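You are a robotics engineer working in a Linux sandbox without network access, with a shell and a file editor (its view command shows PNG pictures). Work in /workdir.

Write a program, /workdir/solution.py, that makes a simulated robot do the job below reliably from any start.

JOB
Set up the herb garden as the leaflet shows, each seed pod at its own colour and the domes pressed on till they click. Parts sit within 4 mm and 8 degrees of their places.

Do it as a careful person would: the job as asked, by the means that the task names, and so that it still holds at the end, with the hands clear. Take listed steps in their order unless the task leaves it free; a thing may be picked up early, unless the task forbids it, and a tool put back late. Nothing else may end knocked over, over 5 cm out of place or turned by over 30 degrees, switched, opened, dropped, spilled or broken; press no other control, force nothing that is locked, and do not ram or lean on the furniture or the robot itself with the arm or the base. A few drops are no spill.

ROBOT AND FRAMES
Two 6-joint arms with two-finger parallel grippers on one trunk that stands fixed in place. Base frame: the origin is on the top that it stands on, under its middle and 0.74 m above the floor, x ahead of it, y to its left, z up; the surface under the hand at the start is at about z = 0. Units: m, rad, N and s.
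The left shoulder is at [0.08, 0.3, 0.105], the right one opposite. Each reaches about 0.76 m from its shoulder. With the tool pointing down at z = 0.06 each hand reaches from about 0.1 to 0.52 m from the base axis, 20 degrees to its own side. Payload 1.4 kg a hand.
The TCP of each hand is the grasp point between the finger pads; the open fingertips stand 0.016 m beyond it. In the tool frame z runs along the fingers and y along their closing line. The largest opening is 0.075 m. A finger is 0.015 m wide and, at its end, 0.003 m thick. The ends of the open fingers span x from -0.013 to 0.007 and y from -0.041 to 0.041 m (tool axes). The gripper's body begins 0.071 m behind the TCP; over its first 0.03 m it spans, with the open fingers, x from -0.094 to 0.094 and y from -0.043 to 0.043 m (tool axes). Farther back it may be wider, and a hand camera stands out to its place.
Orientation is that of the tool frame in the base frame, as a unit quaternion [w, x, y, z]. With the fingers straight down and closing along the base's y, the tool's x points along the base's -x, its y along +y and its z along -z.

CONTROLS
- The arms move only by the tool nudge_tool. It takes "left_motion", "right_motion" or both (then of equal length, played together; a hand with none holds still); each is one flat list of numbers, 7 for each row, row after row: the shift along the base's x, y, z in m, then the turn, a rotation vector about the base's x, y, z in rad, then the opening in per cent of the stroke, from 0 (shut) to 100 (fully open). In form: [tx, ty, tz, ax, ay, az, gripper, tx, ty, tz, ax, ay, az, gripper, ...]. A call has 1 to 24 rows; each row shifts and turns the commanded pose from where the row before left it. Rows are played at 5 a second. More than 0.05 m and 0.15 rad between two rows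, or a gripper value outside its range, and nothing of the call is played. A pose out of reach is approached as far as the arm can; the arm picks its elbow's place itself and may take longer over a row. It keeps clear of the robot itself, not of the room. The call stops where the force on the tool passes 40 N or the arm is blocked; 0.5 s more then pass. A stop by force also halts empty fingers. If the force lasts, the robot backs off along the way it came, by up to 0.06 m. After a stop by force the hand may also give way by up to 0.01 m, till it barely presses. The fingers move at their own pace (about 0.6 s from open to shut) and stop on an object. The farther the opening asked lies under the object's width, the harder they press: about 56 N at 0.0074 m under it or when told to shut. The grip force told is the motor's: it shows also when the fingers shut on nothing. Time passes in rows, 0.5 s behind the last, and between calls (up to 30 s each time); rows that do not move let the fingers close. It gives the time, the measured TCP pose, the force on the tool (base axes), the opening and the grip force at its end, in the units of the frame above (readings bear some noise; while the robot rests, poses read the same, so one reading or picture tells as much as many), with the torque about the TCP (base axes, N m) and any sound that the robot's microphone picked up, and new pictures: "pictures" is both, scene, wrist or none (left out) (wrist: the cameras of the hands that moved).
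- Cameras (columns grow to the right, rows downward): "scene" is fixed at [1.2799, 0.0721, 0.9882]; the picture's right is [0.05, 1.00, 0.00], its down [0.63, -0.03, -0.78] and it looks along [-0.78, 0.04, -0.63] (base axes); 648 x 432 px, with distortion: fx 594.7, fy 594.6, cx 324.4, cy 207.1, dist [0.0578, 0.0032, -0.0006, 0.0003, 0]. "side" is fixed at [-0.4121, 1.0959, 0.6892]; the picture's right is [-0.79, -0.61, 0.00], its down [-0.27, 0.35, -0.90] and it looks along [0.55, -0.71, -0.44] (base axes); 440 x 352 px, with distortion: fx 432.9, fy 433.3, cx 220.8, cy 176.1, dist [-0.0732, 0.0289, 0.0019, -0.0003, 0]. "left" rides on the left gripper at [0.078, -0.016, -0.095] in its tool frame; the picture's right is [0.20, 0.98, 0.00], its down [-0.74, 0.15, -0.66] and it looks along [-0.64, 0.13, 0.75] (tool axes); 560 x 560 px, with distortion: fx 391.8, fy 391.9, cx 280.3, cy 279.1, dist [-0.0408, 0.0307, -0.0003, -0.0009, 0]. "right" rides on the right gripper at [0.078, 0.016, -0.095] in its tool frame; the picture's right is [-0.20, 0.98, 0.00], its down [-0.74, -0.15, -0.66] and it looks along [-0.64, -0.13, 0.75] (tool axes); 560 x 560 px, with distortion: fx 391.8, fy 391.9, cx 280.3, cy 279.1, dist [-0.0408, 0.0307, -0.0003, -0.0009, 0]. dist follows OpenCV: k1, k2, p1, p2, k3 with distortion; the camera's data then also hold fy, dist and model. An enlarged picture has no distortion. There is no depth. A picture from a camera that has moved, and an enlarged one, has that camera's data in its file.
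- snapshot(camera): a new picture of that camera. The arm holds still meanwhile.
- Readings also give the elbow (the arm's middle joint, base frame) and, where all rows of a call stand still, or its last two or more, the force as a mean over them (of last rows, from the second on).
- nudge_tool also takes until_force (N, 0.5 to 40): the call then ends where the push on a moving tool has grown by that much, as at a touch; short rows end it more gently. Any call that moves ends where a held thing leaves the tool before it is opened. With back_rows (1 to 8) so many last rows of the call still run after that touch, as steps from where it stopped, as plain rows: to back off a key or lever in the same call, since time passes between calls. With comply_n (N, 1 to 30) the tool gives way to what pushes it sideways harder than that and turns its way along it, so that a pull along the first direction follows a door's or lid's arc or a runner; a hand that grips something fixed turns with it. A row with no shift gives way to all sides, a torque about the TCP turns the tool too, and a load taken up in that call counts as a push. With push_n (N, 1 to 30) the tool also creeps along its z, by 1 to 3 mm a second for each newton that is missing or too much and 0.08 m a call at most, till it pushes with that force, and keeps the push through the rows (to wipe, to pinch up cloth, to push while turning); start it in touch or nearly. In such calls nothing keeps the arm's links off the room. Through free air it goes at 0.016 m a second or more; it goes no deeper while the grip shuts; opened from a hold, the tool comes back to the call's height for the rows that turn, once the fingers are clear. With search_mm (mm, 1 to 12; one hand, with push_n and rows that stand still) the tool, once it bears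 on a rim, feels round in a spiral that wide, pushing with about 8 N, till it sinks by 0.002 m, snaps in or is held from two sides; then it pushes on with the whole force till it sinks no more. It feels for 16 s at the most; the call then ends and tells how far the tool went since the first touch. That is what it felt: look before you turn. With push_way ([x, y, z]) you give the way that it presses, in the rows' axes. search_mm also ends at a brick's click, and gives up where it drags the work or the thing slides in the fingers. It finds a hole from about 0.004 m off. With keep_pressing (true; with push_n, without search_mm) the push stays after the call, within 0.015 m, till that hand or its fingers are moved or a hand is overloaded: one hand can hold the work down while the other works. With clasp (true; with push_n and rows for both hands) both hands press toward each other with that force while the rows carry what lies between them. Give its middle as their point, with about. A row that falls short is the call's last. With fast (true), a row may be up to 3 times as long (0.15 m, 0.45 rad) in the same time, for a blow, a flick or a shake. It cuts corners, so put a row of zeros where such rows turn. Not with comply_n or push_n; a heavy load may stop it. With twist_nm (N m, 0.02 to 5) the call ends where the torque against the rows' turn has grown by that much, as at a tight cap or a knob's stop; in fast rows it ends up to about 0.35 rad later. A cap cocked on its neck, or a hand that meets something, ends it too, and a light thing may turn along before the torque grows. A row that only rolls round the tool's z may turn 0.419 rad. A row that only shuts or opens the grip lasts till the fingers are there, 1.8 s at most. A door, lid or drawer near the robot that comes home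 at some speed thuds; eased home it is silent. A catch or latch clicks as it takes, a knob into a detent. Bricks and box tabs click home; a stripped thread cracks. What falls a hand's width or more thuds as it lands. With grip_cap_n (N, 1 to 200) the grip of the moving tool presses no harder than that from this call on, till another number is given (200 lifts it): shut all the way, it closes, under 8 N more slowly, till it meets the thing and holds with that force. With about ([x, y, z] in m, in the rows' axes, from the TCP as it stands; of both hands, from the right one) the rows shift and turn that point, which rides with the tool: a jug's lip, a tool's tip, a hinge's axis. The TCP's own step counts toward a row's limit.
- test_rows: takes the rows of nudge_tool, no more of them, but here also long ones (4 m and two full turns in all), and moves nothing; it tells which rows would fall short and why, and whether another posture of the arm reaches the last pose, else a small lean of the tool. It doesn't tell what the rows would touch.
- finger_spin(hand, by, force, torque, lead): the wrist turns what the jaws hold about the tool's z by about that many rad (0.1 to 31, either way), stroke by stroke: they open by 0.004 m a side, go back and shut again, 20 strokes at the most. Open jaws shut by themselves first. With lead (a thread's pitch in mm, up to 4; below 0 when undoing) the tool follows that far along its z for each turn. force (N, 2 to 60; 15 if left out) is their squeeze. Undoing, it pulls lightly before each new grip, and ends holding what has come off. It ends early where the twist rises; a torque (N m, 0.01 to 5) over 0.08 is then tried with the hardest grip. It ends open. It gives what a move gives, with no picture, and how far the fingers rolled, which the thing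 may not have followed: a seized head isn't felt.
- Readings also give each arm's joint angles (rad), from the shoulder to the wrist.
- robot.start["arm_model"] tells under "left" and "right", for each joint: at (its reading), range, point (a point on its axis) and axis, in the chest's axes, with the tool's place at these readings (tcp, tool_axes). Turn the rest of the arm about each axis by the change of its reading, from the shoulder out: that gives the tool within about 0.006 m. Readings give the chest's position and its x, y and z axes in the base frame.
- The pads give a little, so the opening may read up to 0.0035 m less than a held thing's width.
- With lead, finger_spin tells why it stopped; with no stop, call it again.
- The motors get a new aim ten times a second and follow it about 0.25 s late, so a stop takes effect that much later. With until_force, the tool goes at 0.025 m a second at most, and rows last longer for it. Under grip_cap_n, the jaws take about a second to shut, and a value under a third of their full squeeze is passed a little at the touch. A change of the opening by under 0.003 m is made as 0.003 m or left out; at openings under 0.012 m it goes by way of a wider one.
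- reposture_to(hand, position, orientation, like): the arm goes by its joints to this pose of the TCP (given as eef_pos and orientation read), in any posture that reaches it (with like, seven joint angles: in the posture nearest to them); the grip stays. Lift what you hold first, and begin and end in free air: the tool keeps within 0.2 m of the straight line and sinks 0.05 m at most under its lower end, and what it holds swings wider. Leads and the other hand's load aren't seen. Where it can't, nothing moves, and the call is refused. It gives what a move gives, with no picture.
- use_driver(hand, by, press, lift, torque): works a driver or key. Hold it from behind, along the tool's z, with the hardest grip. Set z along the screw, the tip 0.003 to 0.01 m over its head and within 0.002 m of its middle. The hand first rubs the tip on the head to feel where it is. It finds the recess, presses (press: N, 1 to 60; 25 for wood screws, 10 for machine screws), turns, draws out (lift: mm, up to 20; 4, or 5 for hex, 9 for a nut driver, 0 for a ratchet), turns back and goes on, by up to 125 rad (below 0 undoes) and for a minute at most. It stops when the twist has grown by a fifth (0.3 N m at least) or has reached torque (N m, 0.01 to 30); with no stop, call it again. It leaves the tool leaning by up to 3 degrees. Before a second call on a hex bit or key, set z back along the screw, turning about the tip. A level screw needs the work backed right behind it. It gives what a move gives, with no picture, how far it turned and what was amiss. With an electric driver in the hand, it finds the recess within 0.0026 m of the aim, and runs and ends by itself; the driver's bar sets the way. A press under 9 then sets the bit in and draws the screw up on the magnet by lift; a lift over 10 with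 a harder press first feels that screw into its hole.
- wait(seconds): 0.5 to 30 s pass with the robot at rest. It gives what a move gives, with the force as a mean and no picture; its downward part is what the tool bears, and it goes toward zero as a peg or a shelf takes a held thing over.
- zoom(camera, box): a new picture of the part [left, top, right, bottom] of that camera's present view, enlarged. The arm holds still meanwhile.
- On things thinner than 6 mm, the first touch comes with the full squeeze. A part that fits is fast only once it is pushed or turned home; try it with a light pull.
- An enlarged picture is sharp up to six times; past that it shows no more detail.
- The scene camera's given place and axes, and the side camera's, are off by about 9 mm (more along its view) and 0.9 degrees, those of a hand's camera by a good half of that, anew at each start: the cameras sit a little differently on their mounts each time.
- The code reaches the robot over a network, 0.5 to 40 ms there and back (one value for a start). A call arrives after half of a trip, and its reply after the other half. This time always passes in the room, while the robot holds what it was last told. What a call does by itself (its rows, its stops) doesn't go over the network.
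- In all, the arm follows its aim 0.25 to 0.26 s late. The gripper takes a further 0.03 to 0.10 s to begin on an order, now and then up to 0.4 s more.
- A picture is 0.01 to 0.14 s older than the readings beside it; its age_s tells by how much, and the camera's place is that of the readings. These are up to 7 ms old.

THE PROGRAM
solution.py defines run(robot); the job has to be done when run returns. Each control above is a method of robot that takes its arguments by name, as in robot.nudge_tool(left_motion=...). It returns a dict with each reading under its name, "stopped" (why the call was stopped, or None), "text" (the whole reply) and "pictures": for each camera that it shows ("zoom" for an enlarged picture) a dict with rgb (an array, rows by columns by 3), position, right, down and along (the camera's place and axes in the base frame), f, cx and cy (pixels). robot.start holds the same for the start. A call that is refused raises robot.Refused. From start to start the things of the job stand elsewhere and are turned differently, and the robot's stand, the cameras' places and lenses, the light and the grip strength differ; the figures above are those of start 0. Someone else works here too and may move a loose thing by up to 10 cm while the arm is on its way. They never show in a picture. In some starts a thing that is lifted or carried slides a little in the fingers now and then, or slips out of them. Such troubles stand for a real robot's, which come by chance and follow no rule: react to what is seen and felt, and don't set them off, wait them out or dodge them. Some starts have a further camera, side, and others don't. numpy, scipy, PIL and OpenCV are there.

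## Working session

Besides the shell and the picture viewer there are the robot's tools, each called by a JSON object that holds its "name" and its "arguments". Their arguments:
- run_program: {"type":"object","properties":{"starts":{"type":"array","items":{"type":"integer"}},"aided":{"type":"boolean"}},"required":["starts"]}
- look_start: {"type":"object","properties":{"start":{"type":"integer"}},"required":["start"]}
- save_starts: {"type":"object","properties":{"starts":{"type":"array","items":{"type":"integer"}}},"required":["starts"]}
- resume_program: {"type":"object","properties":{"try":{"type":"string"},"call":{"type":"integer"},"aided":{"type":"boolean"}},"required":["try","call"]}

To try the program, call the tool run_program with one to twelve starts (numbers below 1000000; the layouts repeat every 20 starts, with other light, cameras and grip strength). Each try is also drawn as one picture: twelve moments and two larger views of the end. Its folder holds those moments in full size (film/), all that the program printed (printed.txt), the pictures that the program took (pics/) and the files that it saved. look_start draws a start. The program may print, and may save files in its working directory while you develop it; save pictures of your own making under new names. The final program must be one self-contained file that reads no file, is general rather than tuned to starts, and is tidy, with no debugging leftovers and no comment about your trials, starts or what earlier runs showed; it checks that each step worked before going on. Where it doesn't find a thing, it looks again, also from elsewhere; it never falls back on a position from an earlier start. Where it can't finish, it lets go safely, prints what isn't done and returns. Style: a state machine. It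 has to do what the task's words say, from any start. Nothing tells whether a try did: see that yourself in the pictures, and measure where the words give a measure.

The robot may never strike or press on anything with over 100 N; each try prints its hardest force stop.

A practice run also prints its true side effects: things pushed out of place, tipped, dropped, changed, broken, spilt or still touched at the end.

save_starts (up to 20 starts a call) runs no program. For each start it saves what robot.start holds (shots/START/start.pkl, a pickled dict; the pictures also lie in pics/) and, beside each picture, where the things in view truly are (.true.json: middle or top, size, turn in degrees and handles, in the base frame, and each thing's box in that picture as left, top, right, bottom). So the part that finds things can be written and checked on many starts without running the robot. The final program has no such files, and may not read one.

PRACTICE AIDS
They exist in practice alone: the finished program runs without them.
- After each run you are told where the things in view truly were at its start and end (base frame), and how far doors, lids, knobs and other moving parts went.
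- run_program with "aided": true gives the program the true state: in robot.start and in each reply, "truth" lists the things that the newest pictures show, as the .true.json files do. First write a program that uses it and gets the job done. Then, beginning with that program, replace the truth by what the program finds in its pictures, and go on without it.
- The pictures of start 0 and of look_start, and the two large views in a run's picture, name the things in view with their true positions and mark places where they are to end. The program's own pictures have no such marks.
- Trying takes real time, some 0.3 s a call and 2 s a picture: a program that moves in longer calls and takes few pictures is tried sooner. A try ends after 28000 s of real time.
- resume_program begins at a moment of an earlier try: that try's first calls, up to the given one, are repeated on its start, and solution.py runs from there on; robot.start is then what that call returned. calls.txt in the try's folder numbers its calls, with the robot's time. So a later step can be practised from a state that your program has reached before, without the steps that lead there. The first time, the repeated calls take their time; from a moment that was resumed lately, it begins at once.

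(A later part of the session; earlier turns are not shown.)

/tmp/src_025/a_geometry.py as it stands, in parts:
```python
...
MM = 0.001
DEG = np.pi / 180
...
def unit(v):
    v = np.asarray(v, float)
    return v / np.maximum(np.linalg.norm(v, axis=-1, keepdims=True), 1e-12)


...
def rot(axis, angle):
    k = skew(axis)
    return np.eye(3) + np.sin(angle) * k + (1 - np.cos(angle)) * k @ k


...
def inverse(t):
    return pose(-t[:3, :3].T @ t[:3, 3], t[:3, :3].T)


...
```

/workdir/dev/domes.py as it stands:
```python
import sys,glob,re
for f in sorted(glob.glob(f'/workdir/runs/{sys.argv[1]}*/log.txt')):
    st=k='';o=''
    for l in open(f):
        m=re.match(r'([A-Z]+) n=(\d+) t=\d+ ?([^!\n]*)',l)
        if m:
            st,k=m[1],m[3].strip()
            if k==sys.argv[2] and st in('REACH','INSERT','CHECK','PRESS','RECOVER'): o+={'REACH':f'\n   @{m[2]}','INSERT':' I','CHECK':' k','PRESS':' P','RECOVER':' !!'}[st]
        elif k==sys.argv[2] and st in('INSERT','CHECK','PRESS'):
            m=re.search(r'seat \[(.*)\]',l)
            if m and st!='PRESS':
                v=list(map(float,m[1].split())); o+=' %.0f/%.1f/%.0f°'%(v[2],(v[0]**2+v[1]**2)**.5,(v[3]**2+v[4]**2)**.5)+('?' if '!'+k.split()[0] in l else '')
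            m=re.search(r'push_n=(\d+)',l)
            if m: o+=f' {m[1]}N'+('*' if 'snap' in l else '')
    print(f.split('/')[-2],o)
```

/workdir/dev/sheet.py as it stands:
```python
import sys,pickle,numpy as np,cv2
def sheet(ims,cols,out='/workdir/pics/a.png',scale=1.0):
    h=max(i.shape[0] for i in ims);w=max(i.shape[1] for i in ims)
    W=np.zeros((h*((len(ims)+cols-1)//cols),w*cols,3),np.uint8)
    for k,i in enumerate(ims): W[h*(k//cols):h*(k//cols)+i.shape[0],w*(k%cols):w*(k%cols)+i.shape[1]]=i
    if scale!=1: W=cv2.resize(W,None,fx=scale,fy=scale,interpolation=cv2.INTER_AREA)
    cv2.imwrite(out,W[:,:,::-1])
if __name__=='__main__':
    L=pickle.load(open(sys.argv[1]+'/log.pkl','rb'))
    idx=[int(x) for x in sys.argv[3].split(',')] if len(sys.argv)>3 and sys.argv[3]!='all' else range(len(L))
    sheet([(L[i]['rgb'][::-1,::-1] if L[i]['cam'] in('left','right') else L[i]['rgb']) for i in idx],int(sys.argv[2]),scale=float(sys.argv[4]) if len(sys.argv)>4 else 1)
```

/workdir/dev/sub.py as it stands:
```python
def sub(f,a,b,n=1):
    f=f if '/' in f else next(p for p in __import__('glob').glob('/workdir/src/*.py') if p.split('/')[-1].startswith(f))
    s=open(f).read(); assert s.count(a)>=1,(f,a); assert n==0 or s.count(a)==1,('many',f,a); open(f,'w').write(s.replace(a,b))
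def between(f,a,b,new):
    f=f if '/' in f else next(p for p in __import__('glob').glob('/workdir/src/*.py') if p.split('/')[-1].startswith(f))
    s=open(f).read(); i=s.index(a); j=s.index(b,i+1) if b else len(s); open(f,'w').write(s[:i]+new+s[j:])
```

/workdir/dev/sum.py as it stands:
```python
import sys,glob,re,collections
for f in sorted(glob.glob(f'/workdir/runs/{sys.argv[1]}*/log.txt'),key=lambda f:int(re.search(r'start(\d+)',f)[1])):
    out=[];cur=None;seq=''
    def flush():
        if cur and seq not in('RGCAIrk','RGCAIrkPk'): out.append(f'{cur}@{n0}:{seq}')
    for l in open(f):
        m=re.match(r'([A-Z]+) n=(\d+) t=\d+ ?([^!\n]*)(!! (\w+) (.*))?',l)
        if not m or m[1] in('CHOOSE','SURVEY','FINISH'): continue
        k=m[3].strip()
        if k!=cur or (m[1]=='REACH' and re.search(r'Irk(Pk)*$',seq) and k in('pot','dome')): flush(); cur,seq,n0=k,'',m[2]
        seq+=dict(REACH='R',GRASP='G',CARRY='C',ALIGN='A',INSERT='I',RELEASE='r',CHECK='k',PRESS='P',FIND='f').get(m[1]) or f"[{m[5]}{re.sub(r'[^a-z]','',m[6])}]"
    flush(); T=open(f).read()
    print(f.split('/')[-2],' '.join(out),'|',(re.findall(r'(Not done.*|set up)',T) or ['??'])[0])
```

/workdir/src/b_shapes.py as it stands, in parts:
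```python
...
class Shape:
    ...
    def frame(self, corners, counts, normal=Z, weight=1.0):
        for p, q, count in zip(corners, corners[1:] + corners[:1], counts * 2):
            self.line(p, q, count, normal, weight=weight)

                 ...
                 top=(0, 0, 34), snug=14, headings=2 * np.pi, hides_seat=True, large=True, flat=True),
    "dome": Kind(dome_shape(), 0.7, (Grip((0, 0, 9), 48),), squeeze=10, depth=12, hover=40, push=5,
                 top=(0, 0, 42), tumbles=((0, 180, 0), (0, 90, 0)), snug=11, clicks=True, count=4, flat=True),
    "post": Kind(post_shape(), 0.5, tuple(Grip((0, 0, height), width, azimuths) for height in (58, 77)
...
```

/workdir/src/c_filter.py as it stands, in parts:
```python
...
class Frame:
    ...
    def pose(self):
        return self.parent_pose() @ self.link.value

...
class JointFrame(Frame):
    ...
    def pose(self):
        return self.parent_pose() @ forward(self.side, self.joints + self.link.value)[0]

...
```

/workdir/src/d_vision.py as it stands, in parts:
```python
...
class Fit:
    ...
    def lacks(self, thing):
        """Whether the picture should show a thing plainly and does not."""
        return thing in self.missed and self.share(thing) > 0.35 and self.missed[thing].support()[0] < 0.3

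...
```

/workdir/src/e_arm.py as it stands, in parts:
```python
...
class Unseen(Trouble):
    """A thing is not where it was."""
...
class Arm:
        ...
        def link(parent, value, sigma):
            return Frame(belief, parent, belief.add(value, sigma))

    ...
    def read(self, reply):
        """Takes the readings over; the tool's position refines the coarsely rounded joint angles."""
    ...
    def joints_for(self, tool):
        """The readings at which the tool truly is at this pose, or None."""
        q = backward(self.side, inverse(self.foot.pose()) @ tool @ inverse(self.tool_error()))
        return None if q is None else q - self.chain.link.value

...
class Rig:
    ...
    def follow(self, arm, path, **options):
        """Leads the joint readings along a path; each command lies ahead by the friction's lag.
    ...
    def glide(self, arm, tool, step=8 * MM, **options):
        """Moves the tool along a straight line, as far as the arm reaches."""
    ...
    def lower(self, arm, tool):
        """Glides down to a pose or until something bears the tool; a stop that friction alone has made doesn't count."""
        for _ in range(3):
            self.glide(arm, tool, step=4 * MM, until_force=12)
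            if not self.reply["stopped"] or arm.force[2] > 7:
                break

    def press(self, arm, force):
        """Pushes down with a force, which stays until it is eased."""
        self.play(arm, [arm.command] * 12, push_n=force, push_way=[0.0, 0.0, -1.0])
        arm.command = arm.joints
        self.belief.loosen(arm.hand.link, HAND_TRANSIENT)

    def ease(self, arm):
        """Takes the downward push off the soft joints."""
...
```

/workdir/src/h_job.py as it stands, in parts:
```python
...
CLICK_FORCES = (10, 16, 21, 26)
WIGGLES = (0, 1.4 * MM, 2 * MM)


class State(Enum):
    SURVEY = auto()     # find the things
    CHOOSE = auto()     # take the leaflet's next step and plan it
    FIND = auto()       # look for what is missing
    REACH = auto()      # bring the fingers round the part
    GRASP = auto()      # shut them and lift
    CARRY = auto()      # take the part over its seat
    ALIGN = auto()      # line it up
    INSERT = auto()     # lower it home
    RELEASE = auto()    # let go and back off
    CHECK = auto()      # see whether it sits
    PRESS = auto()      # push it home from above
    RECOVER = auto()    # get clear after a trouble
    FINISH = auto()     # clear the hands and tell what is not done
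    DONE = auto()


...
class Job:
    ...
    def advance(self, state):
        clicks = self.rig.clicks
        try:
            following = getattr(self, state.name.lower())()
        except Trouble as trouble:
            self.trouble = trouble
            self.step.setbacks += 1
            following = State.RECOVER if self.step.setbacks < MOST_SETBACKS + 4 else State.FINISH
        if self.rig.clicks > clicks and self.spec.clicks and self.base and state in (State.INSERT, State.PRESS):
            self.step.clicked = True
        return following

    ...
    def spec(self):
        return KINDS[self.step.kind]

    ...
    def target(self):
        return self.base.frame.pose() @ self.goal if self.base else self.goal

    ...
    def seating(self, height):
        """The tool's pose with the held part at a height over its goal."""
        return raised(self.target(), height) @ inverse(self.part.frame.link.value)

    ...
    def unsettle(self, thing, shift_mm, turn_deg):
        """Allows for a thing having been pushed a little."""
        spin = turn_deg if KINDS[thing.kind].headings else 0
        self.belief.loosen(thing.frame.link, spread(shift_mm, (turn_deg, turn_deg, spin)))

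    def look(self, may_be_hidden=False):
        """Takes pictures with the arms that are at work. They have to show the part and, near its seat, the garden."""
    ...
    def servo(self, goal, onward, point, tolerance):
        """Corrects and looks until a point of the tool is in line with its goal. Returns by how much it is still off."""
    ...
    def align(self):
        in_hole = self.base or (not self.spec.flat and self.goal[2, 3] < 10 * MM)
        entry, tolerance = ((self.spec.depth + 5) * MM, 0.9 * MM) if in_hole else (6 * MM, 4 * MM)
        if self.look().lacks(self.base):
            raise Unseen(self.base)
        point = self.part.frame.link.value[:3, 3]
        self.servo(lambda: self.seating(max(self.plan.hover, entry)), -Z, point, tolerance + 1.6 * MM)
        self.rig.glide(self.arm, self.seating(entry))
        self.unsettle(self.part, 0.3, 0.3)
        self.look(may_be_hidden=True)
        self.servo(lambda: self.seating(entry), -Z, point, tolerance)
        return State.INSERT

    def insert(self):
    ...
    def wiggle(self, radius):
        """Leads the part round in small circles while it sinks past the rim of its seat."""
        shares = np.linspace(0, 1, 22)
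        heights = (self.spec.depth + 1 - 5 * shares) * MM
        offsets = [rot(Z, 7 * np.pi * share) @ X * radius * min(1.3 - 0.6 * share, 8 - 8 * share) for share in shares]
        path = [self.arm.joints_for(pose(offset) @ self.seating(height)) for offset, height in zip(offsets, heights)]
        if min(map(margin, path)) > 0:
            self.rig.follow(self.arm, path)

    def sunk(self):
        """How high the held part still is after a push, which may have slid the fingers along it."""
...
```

```bash
cd /workdir && python - <<'E'
exec(open('/workdir/dev/sub.py').read())
sub('h',"""WIGGLES = (0, 1.4 * MM, 2 * MM)
""","""WIGGLES = (0, 1.4 * MM, 2 * MM)
# A dome's way over a collar, as rows of mm to the side, mm over its seat and degrees of tilt.
HOOK = ((1, 17, 2), (3, 18, 8), (3, 15, 8), (3, 11, 8), (-1, 9.5, 8), (-4, 8.5, 6), (-4, 7, 2), (-2, 5.5, 0), (0, 4, 0))
""")
sub('h',"""    INSERT = auto()     # lower it home
""","""    INSERT = auto()     # lower it home
    SLIP_ON = auto()    # work a dome over its collar
""")
sub('h',"""        if self.rig.clicks > clicks and self.spec.clicks and self.base and state in (State.INSERT, State.PRESS):
""","""        if self.rig.clicks > clicks and self.spec.clicks and state in (State.SLIP_ON, State.PRESS):
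""")
sub('h',"""        if self.look().lacks(self.base):
            raise Unseen(self.base)
        point = self.part.frame.link.value[:3, 3]
        self.servo(lambda: self.seating(max(self.plan.hover, entry)), -Z, point, tolerance + 1.6 * MM)
        self.rig.glide(self.arm, self.seating(entry))
        self.unsettle(self.part, 0.3, 0.3)
        self.look(may_be_hidden=True)
        self.servo(lambda: self.seating(entry), -Z, point, tolerance)
        return State.INSERT
""","""        if self.look().lacks(self.base) and not self.spec.clicks:
            raise Unseen(self.base)
        self.servo(lambda: self.seating(max(self.plan.hover, entry)), -Z, self.part.frame.link.value[:3, 3], tolerance + 1.6 * MM)
        self.poise(entry, tolerance)
        return State.SLIP_ON if self.base and self.spec.clicks else State.INSERT

    def poise(self, height, tolerance):
        self.rig.glide(self.arm, self.seating(height))
        self.unsettle(self.part, 0.3, 0.3)
        self.look(may_be_hidden=True)
        self.servo(lambda: self.seating(height), -Z, self.part.frame.link.value[:3, 3], tolerance)

    def slip_on(self):
        \"\"\"A dome that is partly on would take its pot along, so it is never lifted by much.\"\"\"
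        for attempt in range(4):
            if attempt:
                self.rig.ease(self.arm)
                self.poise(HOOK[0][1] * MM, 1.2 * MM)
            self.hook((-1) ** attempt)
            self.rig.lower(self.arm, self.seating(3 * MM))
            if self.sunk() < self.spec.snug * MM:
                break
        self.rig.press(self.arm, self.spec.push)
        self.sunk()
        return State.RELEASE

    def hook(self, side):
        \"\"\"Lets one side of the part down past the rim of its seat, draws it against that rim and levels it.\"\"\"
        across = side * unit((inverse(self.target()) @ self.arm.hand.pose())[:3, 1] * [1, 1, 0])
        rows = [row for a, b in zip(HOOK, HOOK[1:]) for row in np.linspace(a, b, 4)[1:]]
        places = [pose((aside * across + height * Z) * MM, rot(np.cross(Z, across), tilt * DEG)) for aside, height, tilt in rows]
        self.lead([self.target() @ place @ inverse(self.part.frame.link.value) for place in places])

    def lead(self, tools):
        path = [self.arm.joints_for(tool) for tool in tools]
        if min(map(margin, path)) > 0:
            self.rig.follow(self.arm, path)
""")
sub('h',"""        path = [self.arm.joints_for(pose(offset) @ self.seating(height)) for offset, height in zip(offsets, heights)]
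        if min(map(margin, path)) > 0:
            self.rig.follow(self.arm, path)
""","""        self.lead([pose(offset) @ self.seating(height) for offset, height in zip(offsets, heights)])
""")
sub('b',"squeeze=10, depth=12, hover=40, push=5","squeeze=7, depth=12, hover=40, push=4")
sub('b',"snug=11, clicks=True","snug=7.5, clicks=True")
s=open('dev/sum.py').read().replace("([A-Z]+) n=","([A-Z_]+) n=").replace("INSERT='I'","INSERT='I',SLIP_ON='I'"); open('dev/sum.py','w').write(s)
s=open('dev/domes.py').read().replace("([A-Z]+) n=","([A-Z_]+) n=").replace("st,k=m[1],m[3].strip()","st,k=m[1].replace('SLIP_ON','INSERT'),m[3].strip()"); open('dev/domes.py','w').write(s)
E
python dev/sum.py 028; for s in 3 15 19; do echo == $s; grep -A14 -m1 "^REACH.*post" runs/028_start$s/log.txt | cut -c1-170; done
```

```text
028_start0  | ??
028_start3 yellow pod@361:RGCAIrkRGCAIrk dome@487:RGCAIrkPkPkPk post@711:RG[Blocked]fRGCAIrkRGCAIrk lamp@792:R[Unseenlamp]fRGCAIrkRGCAICAICAICAICAICAICAICAICAICC[Blocked]fC[Blocked]fC[Blocked]fC | Not done: lamp
028_start7 gauge@109:RGCAIrk[Unseengauge]fRGCAIrk post@682:RG[Blocked]fRGCAIrkRGCAIrkPk lamp@775:RGCAICAICAICAICAICAICAICAICAICAICCAIrk | Not done: lamp
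028_start9 deck@102:RG[Slipped]fRGCAIrk post@731:RG[Blocked]fRGCAIrkRGCAIrk lamp@810:RGCAICAICAICAICAICAICAICAICAICAICCAIrk | Not done: lamp
028_start15 pot@252:RGCAICAICAICA[Unseenpot]CAIrk dome@667:RGCAIrk[Unseendome]fkPk post@712:RG[Blocked]fRGCAIrkRGCAIrk lamp@795:RGCAICAICAICAICAICAICAICAICAICAICCAIrk | Not done: lamp
028_start17 yellow pod@399:RGCAIrk[Unseenyellowpod]fRGCAIrk dome@626:RGCAICAIrk[Unseendome]fkPkRGCAIrkPk post@752:RGCAIrkRGCAIrk lamp@816:RGCAICAICAICAICAICAICAICAICAICAICCAIrk | Not done: lamp
028_start18 pump@36:RGC[Slipped]fRGCAIrkPk yellow pod@466:RGCAIrk[Unseenyellowpod]fRG[Blocked]fk dome@715:RGCA[Unseenpot]CAIrk pot@747:fk dome@755:RGCAICAIrk[Unseendome]fR[Unseendome]fR[Unseendome]fR[Unseendome]fR[Unseendome]fR[Unseendome] | Not done: dome, post, lamp
028_start19 gauge@106:RGCCAIrkRGCCAIrkRGCAIrk yellow pod@431:RGCAIrkP[Unseenyellowpod]fk dome@659:RGCAICAIrkPk post@728:RGCAIrkRGCAIrk lamp@785:RGCAICA[Unseenpost]CAIrk post@841:fk lamp@856:RGCAICAICAICAICAICAICAICAICCAIrk | Not done: lamp
== 3
REACH n=711 t=1148 post
@715 post:55/8 hand [ 1.5 -0.7 42. -0.1 0.1 -0. ]
@717 post:55/4 hand [-1.4 -0.7 -1.8 0. -0.2 0.3]
GRASP n=717 t=1164 post
#719 grip_c=25 F [3 1 1] w 23.5 g 22 z 99.4
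@720 post:76/5 hand [-6.6 -0.6 -3.6 0.3 -0.3 0. ]
RECOVER n=720 t=1167 post !! Blocked []
FIND n=723 t=1172 post
@727 pink:81/5c27 gauge:67/6c27 pot:40/6 tank:59/7 deck:34/2 lamp:36/6 dome:35/3 dome:59/8 !pot:21/2c12
CHOOSE n=727 t=1179
plan right STAGE cost 3.2 tilt 25 az -1>118 (0, 0, 77) from [ 467. -235. 8.]
REACH n=727 t=1179 post
@729 post:71/8 hand [ 0.7 -3.9 38.2 -0.1 -3. -0.2]
settle [1.1]
@731 post:68/8 hand [ 0.5 -0.2 41.2 0.2 0.8 0.7]
== 15
REACH n=712 t=1149 post
@716 post:79/8 hand [-0.9 -0. 40.3 -0. -0.1 0. ]
@718 post:67/5 hand [-0.9 -0.8 -2.9 0.1 -0.6 -0. ]
GRASP n=718 t=1164 post
#720 grip_c=25 F [2 1 2] w 23.5 g 21 z 98.3
@721 post:81/6 hand [-5.1 -0.5 -4.2 0.6 -0.6 0.2]
RECOVER n=721 t=1167 post !! Blocked []
FIND n=724 t=1171 post
@729 yellow:78/5c0 pink:80/5 gauge:77/6c28 pot:41/1 pot:35/5 tank:45/5 deck:65/2 dome:34/3 dome:43/4 dome:56/8 !purple:54/3c3 !pot:35/2c4 !pot:19/3c7 !lamp:23/4
CHOOSE n=729 t=1181
plan right STAGE cost 2.7 tilt 25 az -1>59 (0, 0, 77) from [ 464. -232. 8.]
REACH n=729 t=1181 post
@732 post:74/8 hand [ 0.3 -3.6 39.4 0.2 -0.7 0.2]
settle [0.7]
@734 post:86/8 hand [ 0.5 -0.9 40.4 0.6 0.2 0.4]
== 19
REACH n=728 t=1145 post
@733 post:68/8 hand [ 0.8 -1.1 42.6 0.4 0.1 -0.1]
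@735 post:66/4 hand [-0.7 1. -2.3 0.1 -0.1 0.2]
GRASP n=735 t=1160 post
#737 grip_c=25 F [2 0 1] w 23.6 g 25 z 100.2
@738 post:51/5 hand [-4.5 -0.4 -2.8 -0.1 0.2 0.6]
@740 post:81/4 hand [-2.4 0.1 -1.6 -0. 0.3 0.1]
CARRY n=740 t=1165 post
ALIGN n=744 t=1177 post
@745 post:76/6 hand [-2.2 -0.5 -1.7 -0.3 0.3 -0.1] seat [ 0.1 -0.2 22.5 0. -0.5 0.4]
@747 post:80/5 hand [-2.1 -0.5 -1.8 -0.5 0.2 -0.5] seat [ 0.8 -0.4 4. 0.3 0.3 0.4]
INSERT n=747 t=1178 post
#748 until_=12 F [3 4 1] w 23.6 g 26 z 114.7
#749 push_n=5 F [1 2 7] w 23.6 g 26 z 113.7
RELEASE n=749 t=1182 post
```

```bash
cd /workdir && cat src/d_vision.py
```

```text
# ----------------------------------------------------------------------------------------------
# Pictures, and fitting shapes to them.

# Red against blue, green against both, the tolerance of these, and the range of log brightness.
COLOURS = {
    "green": (-0.05, 0.69, 0.28, 4.0, 6.0), "purple": (-0.23, -0.58, 0.2, 4.0, 6.0),
    "yellow": (1.25, 0.54, 0.26, 4.2, 6.0), "pink": (0.32, -0.45, 0.18, 4.3, 6.0),
    "blue": (-0.85, 0.08, 0.35, 4.0, 6.0), "white": (0.04, 0.02, 0.2, 4.7, 6.0),
    "slate": (-0.1, 0.01, 0.22, 4.2, 5.35), "black": (-0.02, 0.0, 0.25, 3.0, 4.9),
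}
COLOUR_NAMES = [*COLOURS, "label", "not white"]
GRIPPER_GREY = np.array([1.03, 1.01, 0.95])
DIRECTIONS = 8
BLURS = np.array([1.0, 2.0, 4.0, 7.0])
HALF_CONTRAST = 0.035
RANDOM = np.random.default_rng(0)


def tones_of(rgb):
    """Log brightness, red against blue, and green against both."""
    red, green, blue = cv2.split(cv2.GaussianBlur(np.log(rgb.astype(np.float32) + 25), (0, 0), 0.8))
    return np.dstack([(red + green + blue) / 3, 1.3 * (red - blue), 1.5 * green - 0.75 * (red + blue)])


class View:
    """A picture, the frame of its camera, the gains that undo its colour cast, and the robot's solids at that moment."""

    def __init__(self, picture, camera, balance, robot_solids):
        self.rgb, self.camera, self.balance, self.robot_solids = picture["rgb"], camera, balance, robot_solids
        self.focal = np.array([picture["f"], picture.get("fy", picture["f"])])
        self.centre = np.array([picture["cx"], picture["cy"]])
        self.distortion = np.array(picture.get("dist", np.zeros(5)), float)
        self.size = np.array(self.rgb.shape[1::-1])
        self.tones, self.maps = tones_of(self.rgb), {}

    def project(self, points):
        """Pixels of points that are given in the camera's axes."""
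        depth = np.maximum(points[..., 2], MM)
        x, y = np.clip(points[..., 0] / depth, -1.3, 1.3), np.clip(points[..., 1] / depth, -1.3, 1.3)
        k1, k2, p1, p2, k3 = self.distortion
        r = x * x + y * y
        radial = 1 + r * (k1 + r * (k2 + r * k3))
        return np.stack([x * radial + 2 * p1 * x * y + p2 * (r + 2 * x * x),
                         y * radial + p1 * (r + 2 * y * y) + 2 * p2 * x * y], -1) * self.focal + self.centre

    def inside(self, pixels, border=4):
        return ((pixels > border) & (pixels < self.size - 1 - border)).all(-1)

    def covered(self):
        """Which of every fourth pixel the robot takes up."""
        grid = np.stack(np.meshgrid(*(np.arange(2, n, 4) for n in self.size)), -1)
        camera, slopes = self.camera.pose(), (grid.reshape(-1, 2) - self.centre) / self.focal
        rays = np.column_stack([slopes, np.ones(len(slopes))]) @ camera[:3, :3].T
        ends = camera[:3, 3] + rays * (camera[2, 3] - 0.03) / np.maximum(-rays[:, 2:], 0.05)
        return self.robot_solids.hide(camera[:3, 3], ends, 2 * MM).reshape(grid.shape[:2])

    def shows(self, pixels):
        """Whether these pixels lie in the picture and are not taken up by the robot."""
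        column, row = (np.clip(pixels[..., k], 0, self.size[k] - 3).astype(np.int32) // 4 for k in (0, 1))
        return self.inside(pixels) & ~self.covered[row, column]

    def edge_maps(self):
        dx, dy = (cv2.Sobel(self.tones, cv2.CV_32F, *order) / 8 for order in ((1, 0), (0, 1)))
        xx, xy, yy = (dx * dx).sum(2), (dx * dy).sum(2), (dy * dy).sum(2)
        angles = np.arange(DIRECTIONS, dtype=np.float32) * np.pi / DIRECTIONS
        along = [np.sqrt(np.abs(c * c * xx + 2 * c * s * xy + s * s * yy)) for c, s in zip(np.cos(angles), np.sin(angles))]
        strengths = [np.maximum(along[k] - 1.3 * along[k - DIRECTIONS // 2], 0) for k in range(DIRECTIONS)]
        return [strength / (strength + HALF_CONTRAST) for strength in strengths]

    def colour_maps(self):
        """How well each pixel matches each colour; a strong colour may show deeper or paler than it is listed."""
        (light, a, b), maps = cv2.split(tones_of(np.minimum(self.rgb * self.balance, 255 * self.balance.min()))), []
        for a0, b0, tolerance, low, high in COLOURS.values():
            depth = math.hypot(a0, b0)
            scale = np.maximum(np.hypot(a, b) / depth, 0.75) if depth > 0.4 else 1
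            maps.append(np.exp(-((a / scale - a0) ** 2 + (b / scale - b0) ** 2) / (2 * tolerance ** 2))
                        * np.clip(np.minimum(light - low, high - light) / 0.3 + 0.5, 0, 1))
        return maps + [np.max(maps[:len(POD_COLOURS)], axis=0), 1 - maps[COLOUR_NAMES.index("white")]]

    def evidence(self, layers, pixels, blur):
        """From 0 to 1: an edge of some direction, or a colour, near these pixels."""
        blur = BLURS[np.abs(np.log(BLURS / max(blur, 0.1))).argmin()]
        if not self.maps:
            self.maps[0] = [(layer * 255).astype(np.uint8) for layer in self.edge_maps() + self.colour_maps()]
        if blur not in self.maps:
            disc = cv2.getStructuringElement(cv2.MORPH_ELLIPSE, (2 * int(blur / 2) + 1,) * 2)
            self.maps[blur] = np.array([cv2.GaussianBlur(cv2.dilate(layer, disc), (0, 0), 0.7 * blur)
                                        for layer in self.maps[0]])
        column, row = (np.clip(pixels[..., k] + 0.5, 0, self.size[k] - 1).astype(np.int32) for k in (0, 1))
        return self.maps[blur][layers, row, column] * np.float32(1 / 255)

    def nearest_edges(self, pixels, normals, reach):
        """For each point the offset along its normal to the most likely edge, and how clear that is."""
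        span = int(np.ceil(reach)) + 1
        steps = np.arange(-span - 1, span + 2)
        lines = pixels[:, None] + steps[:, None] * normals[:, None]
        tangents = normals[:, None, ::-1] * [1, -1]
        profile = sum(cv2.remap(self.tones, (lines + k * tangents).astype(np.float32), None, cv2.INTER_LINEAR,
                                borderMode=cv2.BORDER_REPLICATE) for k in (-2, 0, 2)) / 3
        slope = np.linalg.norm(profile[:, 2:] - profile[:, :-2], axis=2) / 2
        before, here, after = slope[:, :-2], slope[:, 1:-1], slope[:, 2:]
        clarity = (here >= after) * (here > before) * (here > 0.01) * here / (here + HALF_CONTRAST)
        offsets = steps[2:-2] + np.clip((before - after) / np.minimum(2 * (before - 2 * here + after), -1e-9), -0.5, 0.5)
        best = np.arange(len(pixels)), (clarity * np.exp(-0.5 * (offsets / (0.6 * reach)) ** 2)).argmax(1)
        return offsets[best], clarity[best]


def direction_layers(tangents):
    return np.round(np.arctan2(-tangents[..., 0], tangents[..., 1]) * DIRECTIONS / np.pi).astype(int) % DIRECTIONS


def colour_layers(shape):
    return DIRECTIONS + np.array([COLOUR_NAMES.index(colour) for colour in shape.colours], int)


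class Sight:
    """One thing as one view should show it. slack is how far its picture lies off the filter's pose."""

    def __init__(self, view, thing):
        self.view, self.thing, self.slack = view, thing, np.zeros(6)
        self.shown = self.spots_shown = None

    def relative(self):
        return inverse(self.view.camera.pose()) @ self.thing.frame.pose() @ exp(self.slack)

    def choose_points(self, solids):
        """Notes which points of the shape are in plain view."""
        view, shape, relative = self.view, self.thing.shape, self.relative()
        camera, eye = view.camera.pose(), inverse(relative)[:3, 3]
        points, _, weights = shape.outline(eye)
        seen = apply(relative, np.vstack([points, shape.spots[:, :3]]))
        shown = np.r_[weights > 0, shape.facing(eye)] & (seen[:, 2] > 0.03) & view.inside(view.project(seen))
        if self.thing.frame.parent is None and not KINDS[self.thing.kind].flat:
            shown[:len(points)] &= points[:, 2] > TRAY_DEPTH
        total = max(weights.sum(), 1e-9)
        if shown.any():
            world = apply(camera @ relative @ exp(-self.slack) @ inverse(relative), seen[shown])
            hidden = solids.hide(camera[:3, 3], world, -0.7 * MM)
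            if self.thing.kind != "gripper":
                hidden |= view.robot_solids.hide(camera[:3, 3], apply(camera, seen[shown]), 0.5 * MM)
            shown[shown] = ~hidden
        self.shown, self.spots_shown = np.flatnonzero(shown[:len(points)]), np.flatnonzero(shown[len(points):])
        self.amount = weights[self.shown].sum()
        self.share = self.amount / total

    def project(self):
        """Pixels of the shown edge points and spots, and how they move with a twist of the thing."""
        view, shape, relative = self.view, self.thing.shape, self.relative()
        points, tangents, self.weights = (a[self.shown] for a in shape.outline(inverse(relative)[:3, 3]))
        count, points = len(points), np.vstack([points, shape.spots[self.spots_shown, :3]])
        seen = apply(relative, points)
        self.pixels = view.project(seen)
        slopes = np.stack([view.project(seen + 1e-5 * axis) - self.pixels for axis in relative[:3, :3].T], -1) / 1e-5
        self.motion = np.concatenate([slopes, np.cross(points[:, None], slopes)], -1)
        tangents = unit(np.einsum("nij,nj->ni", slopes[:count], tangents))
        self.normals = tangents[:, ::-1] * [1, -1]
        self.layers = np.r_[direction_layers(tangents), colour_layers(shape)[self.spots_shown]]
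        self.tolerance = np.hypot(0.6, 0.3 * MM * view.focal[0] / np.median(seen[:, 2]))

    def match(self, reach):
        count = len(self.shown)
        self.offsets, self.clarity = self.view.nearest_edges(self.pixels[:count], self.normals, reach * self.tolerance)
        self.rows = np.einsum("ni,nij->nj", self.normals, self.motion[:count])

    def normal_equations(self, step):
        misfit = (self.offsets - self.rows @ step) / self.tolerance
        weights = self.weights * self.clarity / (1 + misfit ** 2) / (1.5 * self.tolerance) ** 2
        return (self.rows.T * weights) @ self.rows, (self.rows.T * weights) @ self.offsets

    def support(self):
        """From 0 to 1: how well the edges, and how well the colours, are borne out."""
        count = len(self.shown)
        evidence = self.view.evidence(self.layers, self.pixels, 1.0)
        hits = np.exp(-0.5 * (self.offsets / self.tolerance) ** 2) * (self.clarity > 0) * np.minimum(evidence[:count] / 0.3, 1)
        return hits @ self.weights / max(self.weights.sum(), 1e-9), evidence[count:].mean() if len(evidence) > count + 2 else 1.0

    def pixels_of(self, points):
        return self.view.project(apply(self.relative(), points))

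    def borne_out(self):
        edges, colours = self.support()
        return edges > 0.62 or (edges > 0.3 and colours > 0.15)


def search(sights, roots):
    """Finds where the sights lie within their doubt; roots turn standard normal numbers into their twists.

    Returns the best such numbers and the directions among them that were searched."""
    view = sights[0].view
    motion = np.concatenate([sight.motion @ root for sight, root in zip(sights, roots)])
    pixels, layers = (np.concatenate([getattr(sight, name) for sight in sights]) for name in ("pixels", "layers"))
    weights = np.concatenate([np.r_[sight.weights, np.ones(len(sight.spots_shown))] for sight in sights])
    picked = RANDOM.permutation(len(pixels))[:500]
    motion, pixels, layers, weights = motion[picked], pixels[picked], layers[picked], weights[picked] / weights[picked].sum()
    edges, colours = weights * (layers < DIRECTIONS), (layers >= DIRECTIONS) / ((layers >= DIRECTIONS).sum() + 2)
    _, sizes, ways = np.linalg.svd((motion * np.sqrt(weights)[:, None, None]).reshape(-1, motion.shape[2]), full_matrices=False)
    tolerance = np.mean([sight.tolerance for sight in sights])
    count = min(6, int((sizes > 0.6 * tolerance).sum()))
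    if not count:
        return np.zeros(motion.shape[2]), ways[:0]
    sizes, ways = sizes[:count], ways[:count]
    motion = (motion @ ways.T).reshape(-1, count).astype(np.float32)
    blur = np.clip(sizes[0] / 4, tolerance, BLURS[-1])
    samples = RANDOM.normal(0, 1.4, (2500 if sizes[0] > 8 * tolerance else 700, count))
    for _ in range(3 + int(np.log(blur / tolerance) / np.log(1.4))):
        moved = pixels.astype(np.float32) + (samples.astype(np.float32) @ motion.T).reshape(len(samples), -1, 2)
        evidence = view.evidence(layers, moved, blur)
        scores = (evidence @ edges) * (1 + evidence @ colours) - 0.003 * (samples ** 2).sum(1)
        best = samples[np.argsort(-scores)[:30]]
        children = np.repeat(best, 15, 0)
        samples = np.vstack([best, children + RANDOM.normal(size=children.shape) * np.minimum(0.7 * blur / sizes, 0.7)])
        blur = max(blur / 1.4, 0.7 * tolerance)
    return best[0] @ ways, ways


class Fit:
    """Fits things to a view and corrects the filter by those that the picture bears out."""

    SLACK = spread(0.12, 0.12)

    def __init__(self, belief, view, things, others=()):
        self.belief, self.view = belief, view
        self.bystanders = [thing for thing in (*things, *others) if not thing.shape.clear and thing.kind != "gripper"]
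        self.prior, self.step = belief.values(), np.zeros(len(belief.cov))
        self.sights = [Sight(view, thing) for thing in things]
        self.seen, self.missed = {}, {}
        self.choose_points()
        if self.sights:
            self.locate()
            self.choose_points()
        for reach in (4, 3):
            self.refine(reach)
        self.drop_unsupported()
        for reach in (3, 2.5):
            self.refine(reach)
        self.seen = {sight.thing: sight for sight in self.sights}
        if self.sights:
            belief.shrink(self.gained)
        else:
            belief.assume(self.prior, 0 * self.step)

    def support(self, thing):
        return self.seen[thing].support()[0] if thing in self.seen else 0.0

    def tint(self, thing):
        return self.seen[thing].support()[1] if thing in self.seen else 0.0

    def share(self, thing):
        """How much of the thing's outline should be in plain view."""
        sight = self.seen.get(thing) or self.missed.get(thing)
        return sight.share if sight else 0.0

    def lacks(self, thing):
        """Whether the picture should show a thing plainly and does not."""
        return thing in self.missed and self.share(thing) > 0.35 and self.missed[thing].support()[0] < 0.3

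    def choose_points(self):
        solids = Solids([(thing.frame.pose(), thing.shape) for thing in self.bystanders])
        for sight in self.sights:
            sight.choose_points(solids)
        self.sights = [sight for sight in self.sights if sight.amount > 12 and sight.share > 0.08]

    def linearised(self):
        jacobian = np.vstack([sight.thing.frame.jacobian_from(self.view.camera) for sight in self.sights])
        reach = self.belief.cov @ jacobian.T
        return jacobian, reach, np.tile(self.SLACK ** 2, len(self.sights))

    def locate(self):
        """A coarse search: first for all things together, then for each one within what doubt is left."""
        jacobian, reach, _ = self.linearised()
        variances, axes = np.linalg.eigh(jacobian @ reach)
        keep = variances > 1e-12
        roots = (axes[:, keep] * np.sqrt(variances[keep])).reshape(len(self.sights), 6, -1)
        for sight in self.sights:
            sight.project()
        best, ways = search(self.sights, roots)
        self.step = reach @ (axes[:, keep] / np.sqrt(variances[keep])) @ best
        self.belief.assume(self.prior, self.step)
        for sight, root in zip(self.sights, roots):
            rest = root - 0.9 * root @ ways.T @ ways
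            sight.project()
            sight.slack = rest @ search([sight], [rest])[0]

    def refine(self, reach_in_tolerances):
        if not self.sights:
            return
        for sight in self.sights:
            sight.project()
            sight.match(reach_in_tolerances)
        jacobian, reach, slack = self.linearised()
        doubt = jacobian @ reach + np.diag(slack)
        start = jacobian @ self.step + np.concatenate([sight.slack for sight in self.sights])
        size, change = len(start), np.zeros(len(start))
        information, pull = np.zeros((size, size)), np.zeros(size)
        for _ in range(5):
            for k, sight in zip(range(0, size, 6), self.sights):
                information[k:k + 6, k:k + 6], pull[k:k + 6] = sight.normal_equations(change[k:k + 6])
            system = np.eye(size) + information @ doubt
            weights = np.linalg.solve(system, information @ start + pull)
            change = doubt @ weights - start
        self.step, self.gained = reach @ weights, reach @ np.linalg.solve(system, information) @ reach.T
        self.belief.assume(self.prior, self.step)
        for sight, part in zip(self.sights, (slack * weights).reshape(-1, 6)):
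            sight.slack = part

    def drop_unsupported(self):
        for sight in self.sights:
            sight.project()
            sight.match(2.5)
        self.missed = {sight.thing: sight for sight in self.sights if not sight.borne_out()}
        self.sights = [sight for sight in self.sights if sight.thing not in self.missed]


class Scan:
    """Searches a view for a shape that rests in some attitude. A place is a row of x, y, z and heading."""

    def __init__(self, shape, view, rest, headings):
        self.shape, self.view, self.rest, self.headings = shape, view, rest, headings
        self.camera = view.camera.pose()
        points = apply(rest, shape.points())
        self.middle, self.radius = shape.extent()
        self.swing = np.hypot(*points[:, :2].T).max()
        self.step = np.clip(self.radius / 8, 6 * MM, 12 * MM)

    def pose(self, place):
        return pose(place[:3], rot(Z, place[3])) @ self.rest

    def score(self, places, shape, blur, edges=True):
        """From 0 to 1 for each place. Every colour of the shape has to be there, and so has its outline."""
        if len(places) > 4000:
            parts = np.array_split(places, len(places) // 4000 + 1)
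            return np.concatenate([self.score(part, shape, blur, edges) for part in parts])
        view, turns = self.view, Rotation.from_rotvec(places[:, 3:] * Z).as_matrix()
        axes = (turns @ self.rest[:3, :3]).transpose(0, 2, 1) @ self.camera[:3, :3]
        offsets = apply(inverse(self.camera), places[:, :3] + turns @ self.rest[:3, 3])[:, None]
        eyes = -(offsets @ axes.transpose(0, 2, 1))[:, 0]
        blur *= view.focal[0] / np.median(np.linalg.norm(eyes - self.middle, axis=1))
        layers = colour_layers(shape)
        groups = (layers[:, None] == np.unique(layers)).astype(float)
        pixels = view.project(shape.spots[:, :3] @ axes + offsets)
        shown = shape.facing(eyes) & view.shows(pixels)
        tint = (((view.evidence(layers, pixels, blur / 2) * shown) @ groups + 0.3) / (shown @ groups + 1)).prod(1)
        if not edges:
            return tint
        points, tangents, weights = shape.outline(eyes)
        seen, tangents = points @ axes + offsets, tangents @ axes
        tangents = tangents[..., :2] * seen[..., 2:] - seen[..., :2] * tangents[..., 2:]
        pixels = view.project(seen)
        shown = weights * view.shows(pixels) / np.maximum(weights.sum(1, keepdims=True), 1e-9)
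        outline = (view.evidence(direction_layers(tangents), pixels, blur) * shown).sum(1) / (shown.sum(1) + 0.3)
        return outline * tint ** (0.5 / max(groups.shape[1], 1))

    def places(self, low, high, taken):
        """A grid of the places between two corners that lie in the picture, neither in nor behind the taken solids."""
        heights = np.unique(low[2] + (high[2] - low[2]) * np.array([0.2, 0.8]))
        grid = np.stack(np.meshgrid(*(np.arange(low[k], high[k], self.step) for k in (0, 1)), heights), -1).reshape(-1, 3)
        lift = Z * apply(self.rest, self.middle)[2]
        seen = apply(inverse(self.camera), grid + lift)
        grid = grid[(seen[:, 2] > 0.05) & self.view.inside(self.view.project(seen))]
        if self.radius < 0.1:
            grid = grid[~taken.hide(self.camera[:3, 3], grid + lift, 2 * MM)]
        turns = np.arange(0, self.headings, min(1.3 * self.step / self.swing, 30 * DEG)) if self.headings else np.zeros(1)
        return np.column_stack([np.repeat(grid, len(turns), 0), np.tile(turns - self.headings / 2, len(grid))])

    def best(self, low, high, taken, count):
        """The most likely poses between two corners, with their scores."""
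        places, step, seeds = self.places(low, high, taken), self.step, []
        if not len(places):
            return []
        rough = self.score(places, self.shape.thinned(20), step, edges=not len(self.shape.spots))
        places = places[np.argsort(-rough)[:2500]]
        places = places[np.argsort(-self.score(places, self.shape.thinned(70), 0.6 * step))]
        while len(places) and len(seeds) < count:
            seeds.append(places[0])
            places = places[np.linalg.norm((places - places[0]) * [1, 1, 0, self.swing], axis=1) > 3.5 * step]
        return [self.polish(seed, low[2], high[2]) for seed in seeds]

    def polish(self, place, lowest, highest):
        best, score = place[None], 0.0
        scale = np.array([1, 1, 1.3, bool(self.headings) / min(self.swing, 0.1)])
        for size in self.step * np.array([0.7, 0.45, 0.3, 0.2]):
            places = np.repeat(best, 96 // len(best), 0)
            places = np.vstack([best, places + RANDOM.normal(size=places.shape) * size * scale])
            places[:, 2] = np.clip(places[:, 2], lowest, highest)
            scores = self.score(places, self.shape.thinned(130), max(0.7 * size, self.radius / 50))
            best, score = places[np.argsort(-scores)[:6]], scores.max()
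        return score, self.pose(best[0])
```

```bash
cd /workdir && cat dev/show.py; python dev/show.py 028_start3 715,717,720,727,729,731 3 0.9; grep -A40 -m1 "^REACH.*post" runs/028_start3/log.txt | tail -26 | cut -c1-150
```

```text
import sys,cv2,glob
sys.path.insert(0,'/workdir/dev')
from sheet import sheet
run=sys.argv[1]; ims=[]
for n in sys.argv[2].split(','):
    im=cv2.imread(f'/workdir/runs/{run}/o{int(n):04d}.jpg')[:,:,::-1].copy(); cv2.putText(im,n,(5,20),0,.6,(255,255,0),2); ims.append(im)
sheet(ims,int(sys.argv[3]) if len(sys.argv)>3 else 3,scale=float(sys.argv[4]) if len(sys.argv)>4 else 1)
@733 post:77/4 hand [-0.3 0.2 0. -0.1 -0. -0. ]
GRASP n=733 t=1190 post
#735 grip_c=25 F [2 1 0] w 23.5 g 23 z 101.7
@736 post:78/5 hand [-2.6 -0.6 -1.4 -0.6 -0.7 -0.2]
@738 post:51/4 hand [-2.2 -0.4 -1.8 -0.6 -0.7 -0.5]
CARRY n=738 t=1195 post
ALIGN n=742 t=1205 post
@743 post:47/4 hand [-0.4 -0.6 -2.5 -0.5 -1.8 -0.5] seat [ 0. -0.1 23.2 -0.1 -1.1 -0.5]
settle [0.9 0.6]
@746 post:64/5 hand [ 1.2 -0.4 0.1 -0.9 0.6 -1.2] seat [-4.5 -0.4 18.5 -0.1 2.4 0.8]
settle [0.9 0.1]
@749 post:56/4 hand [ 0.3 -0.6 -1.1 -1.6 1.5 -1.8] seat [-1.1 0.8 23.7 0.5 0.8 1. ]
settle [0.7]
@751 post:59/5 hand [ 0.6 -0.6 -1.1 -1.5 1.3 -1.8] seat [-0.3 0.5 20.3 0. 0.1 -0.1]
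@753 post:83/5 hand [ 0.2 -0.6 -1.4 -1.4 1.6 -1.5] seat [-0.1 1. 4.7 0.3 0.3 0. ]
INSERT n=753 t=1218 post
#754 until_=12 F [-1 1 -1] w 23.5 g 22 z 114.9
#755 push_n=5 F [2 2 7] w 23.5 g 22 z 113.2
RELEASE n=755 t=1222 post
CHECK n=758 t=1226 post
@759 post:75/8 hand [ 2.7 1.4 44.4 -2.4 2.7 -1.1] seat [ 0.1 0.3 1. -0.5 -0. 0.1]
CHOOSE n=759 t=1226
plan left cost 2.9 tilt 25 az -61>-3 (0, 0, 77) from [237. -45. 17.]
REACH n=759 t=1226 post
@766 post:76/8 hand [ 2.4 -0.2 44.1 0.8 0.8 1.5]
settle [0.4]
```

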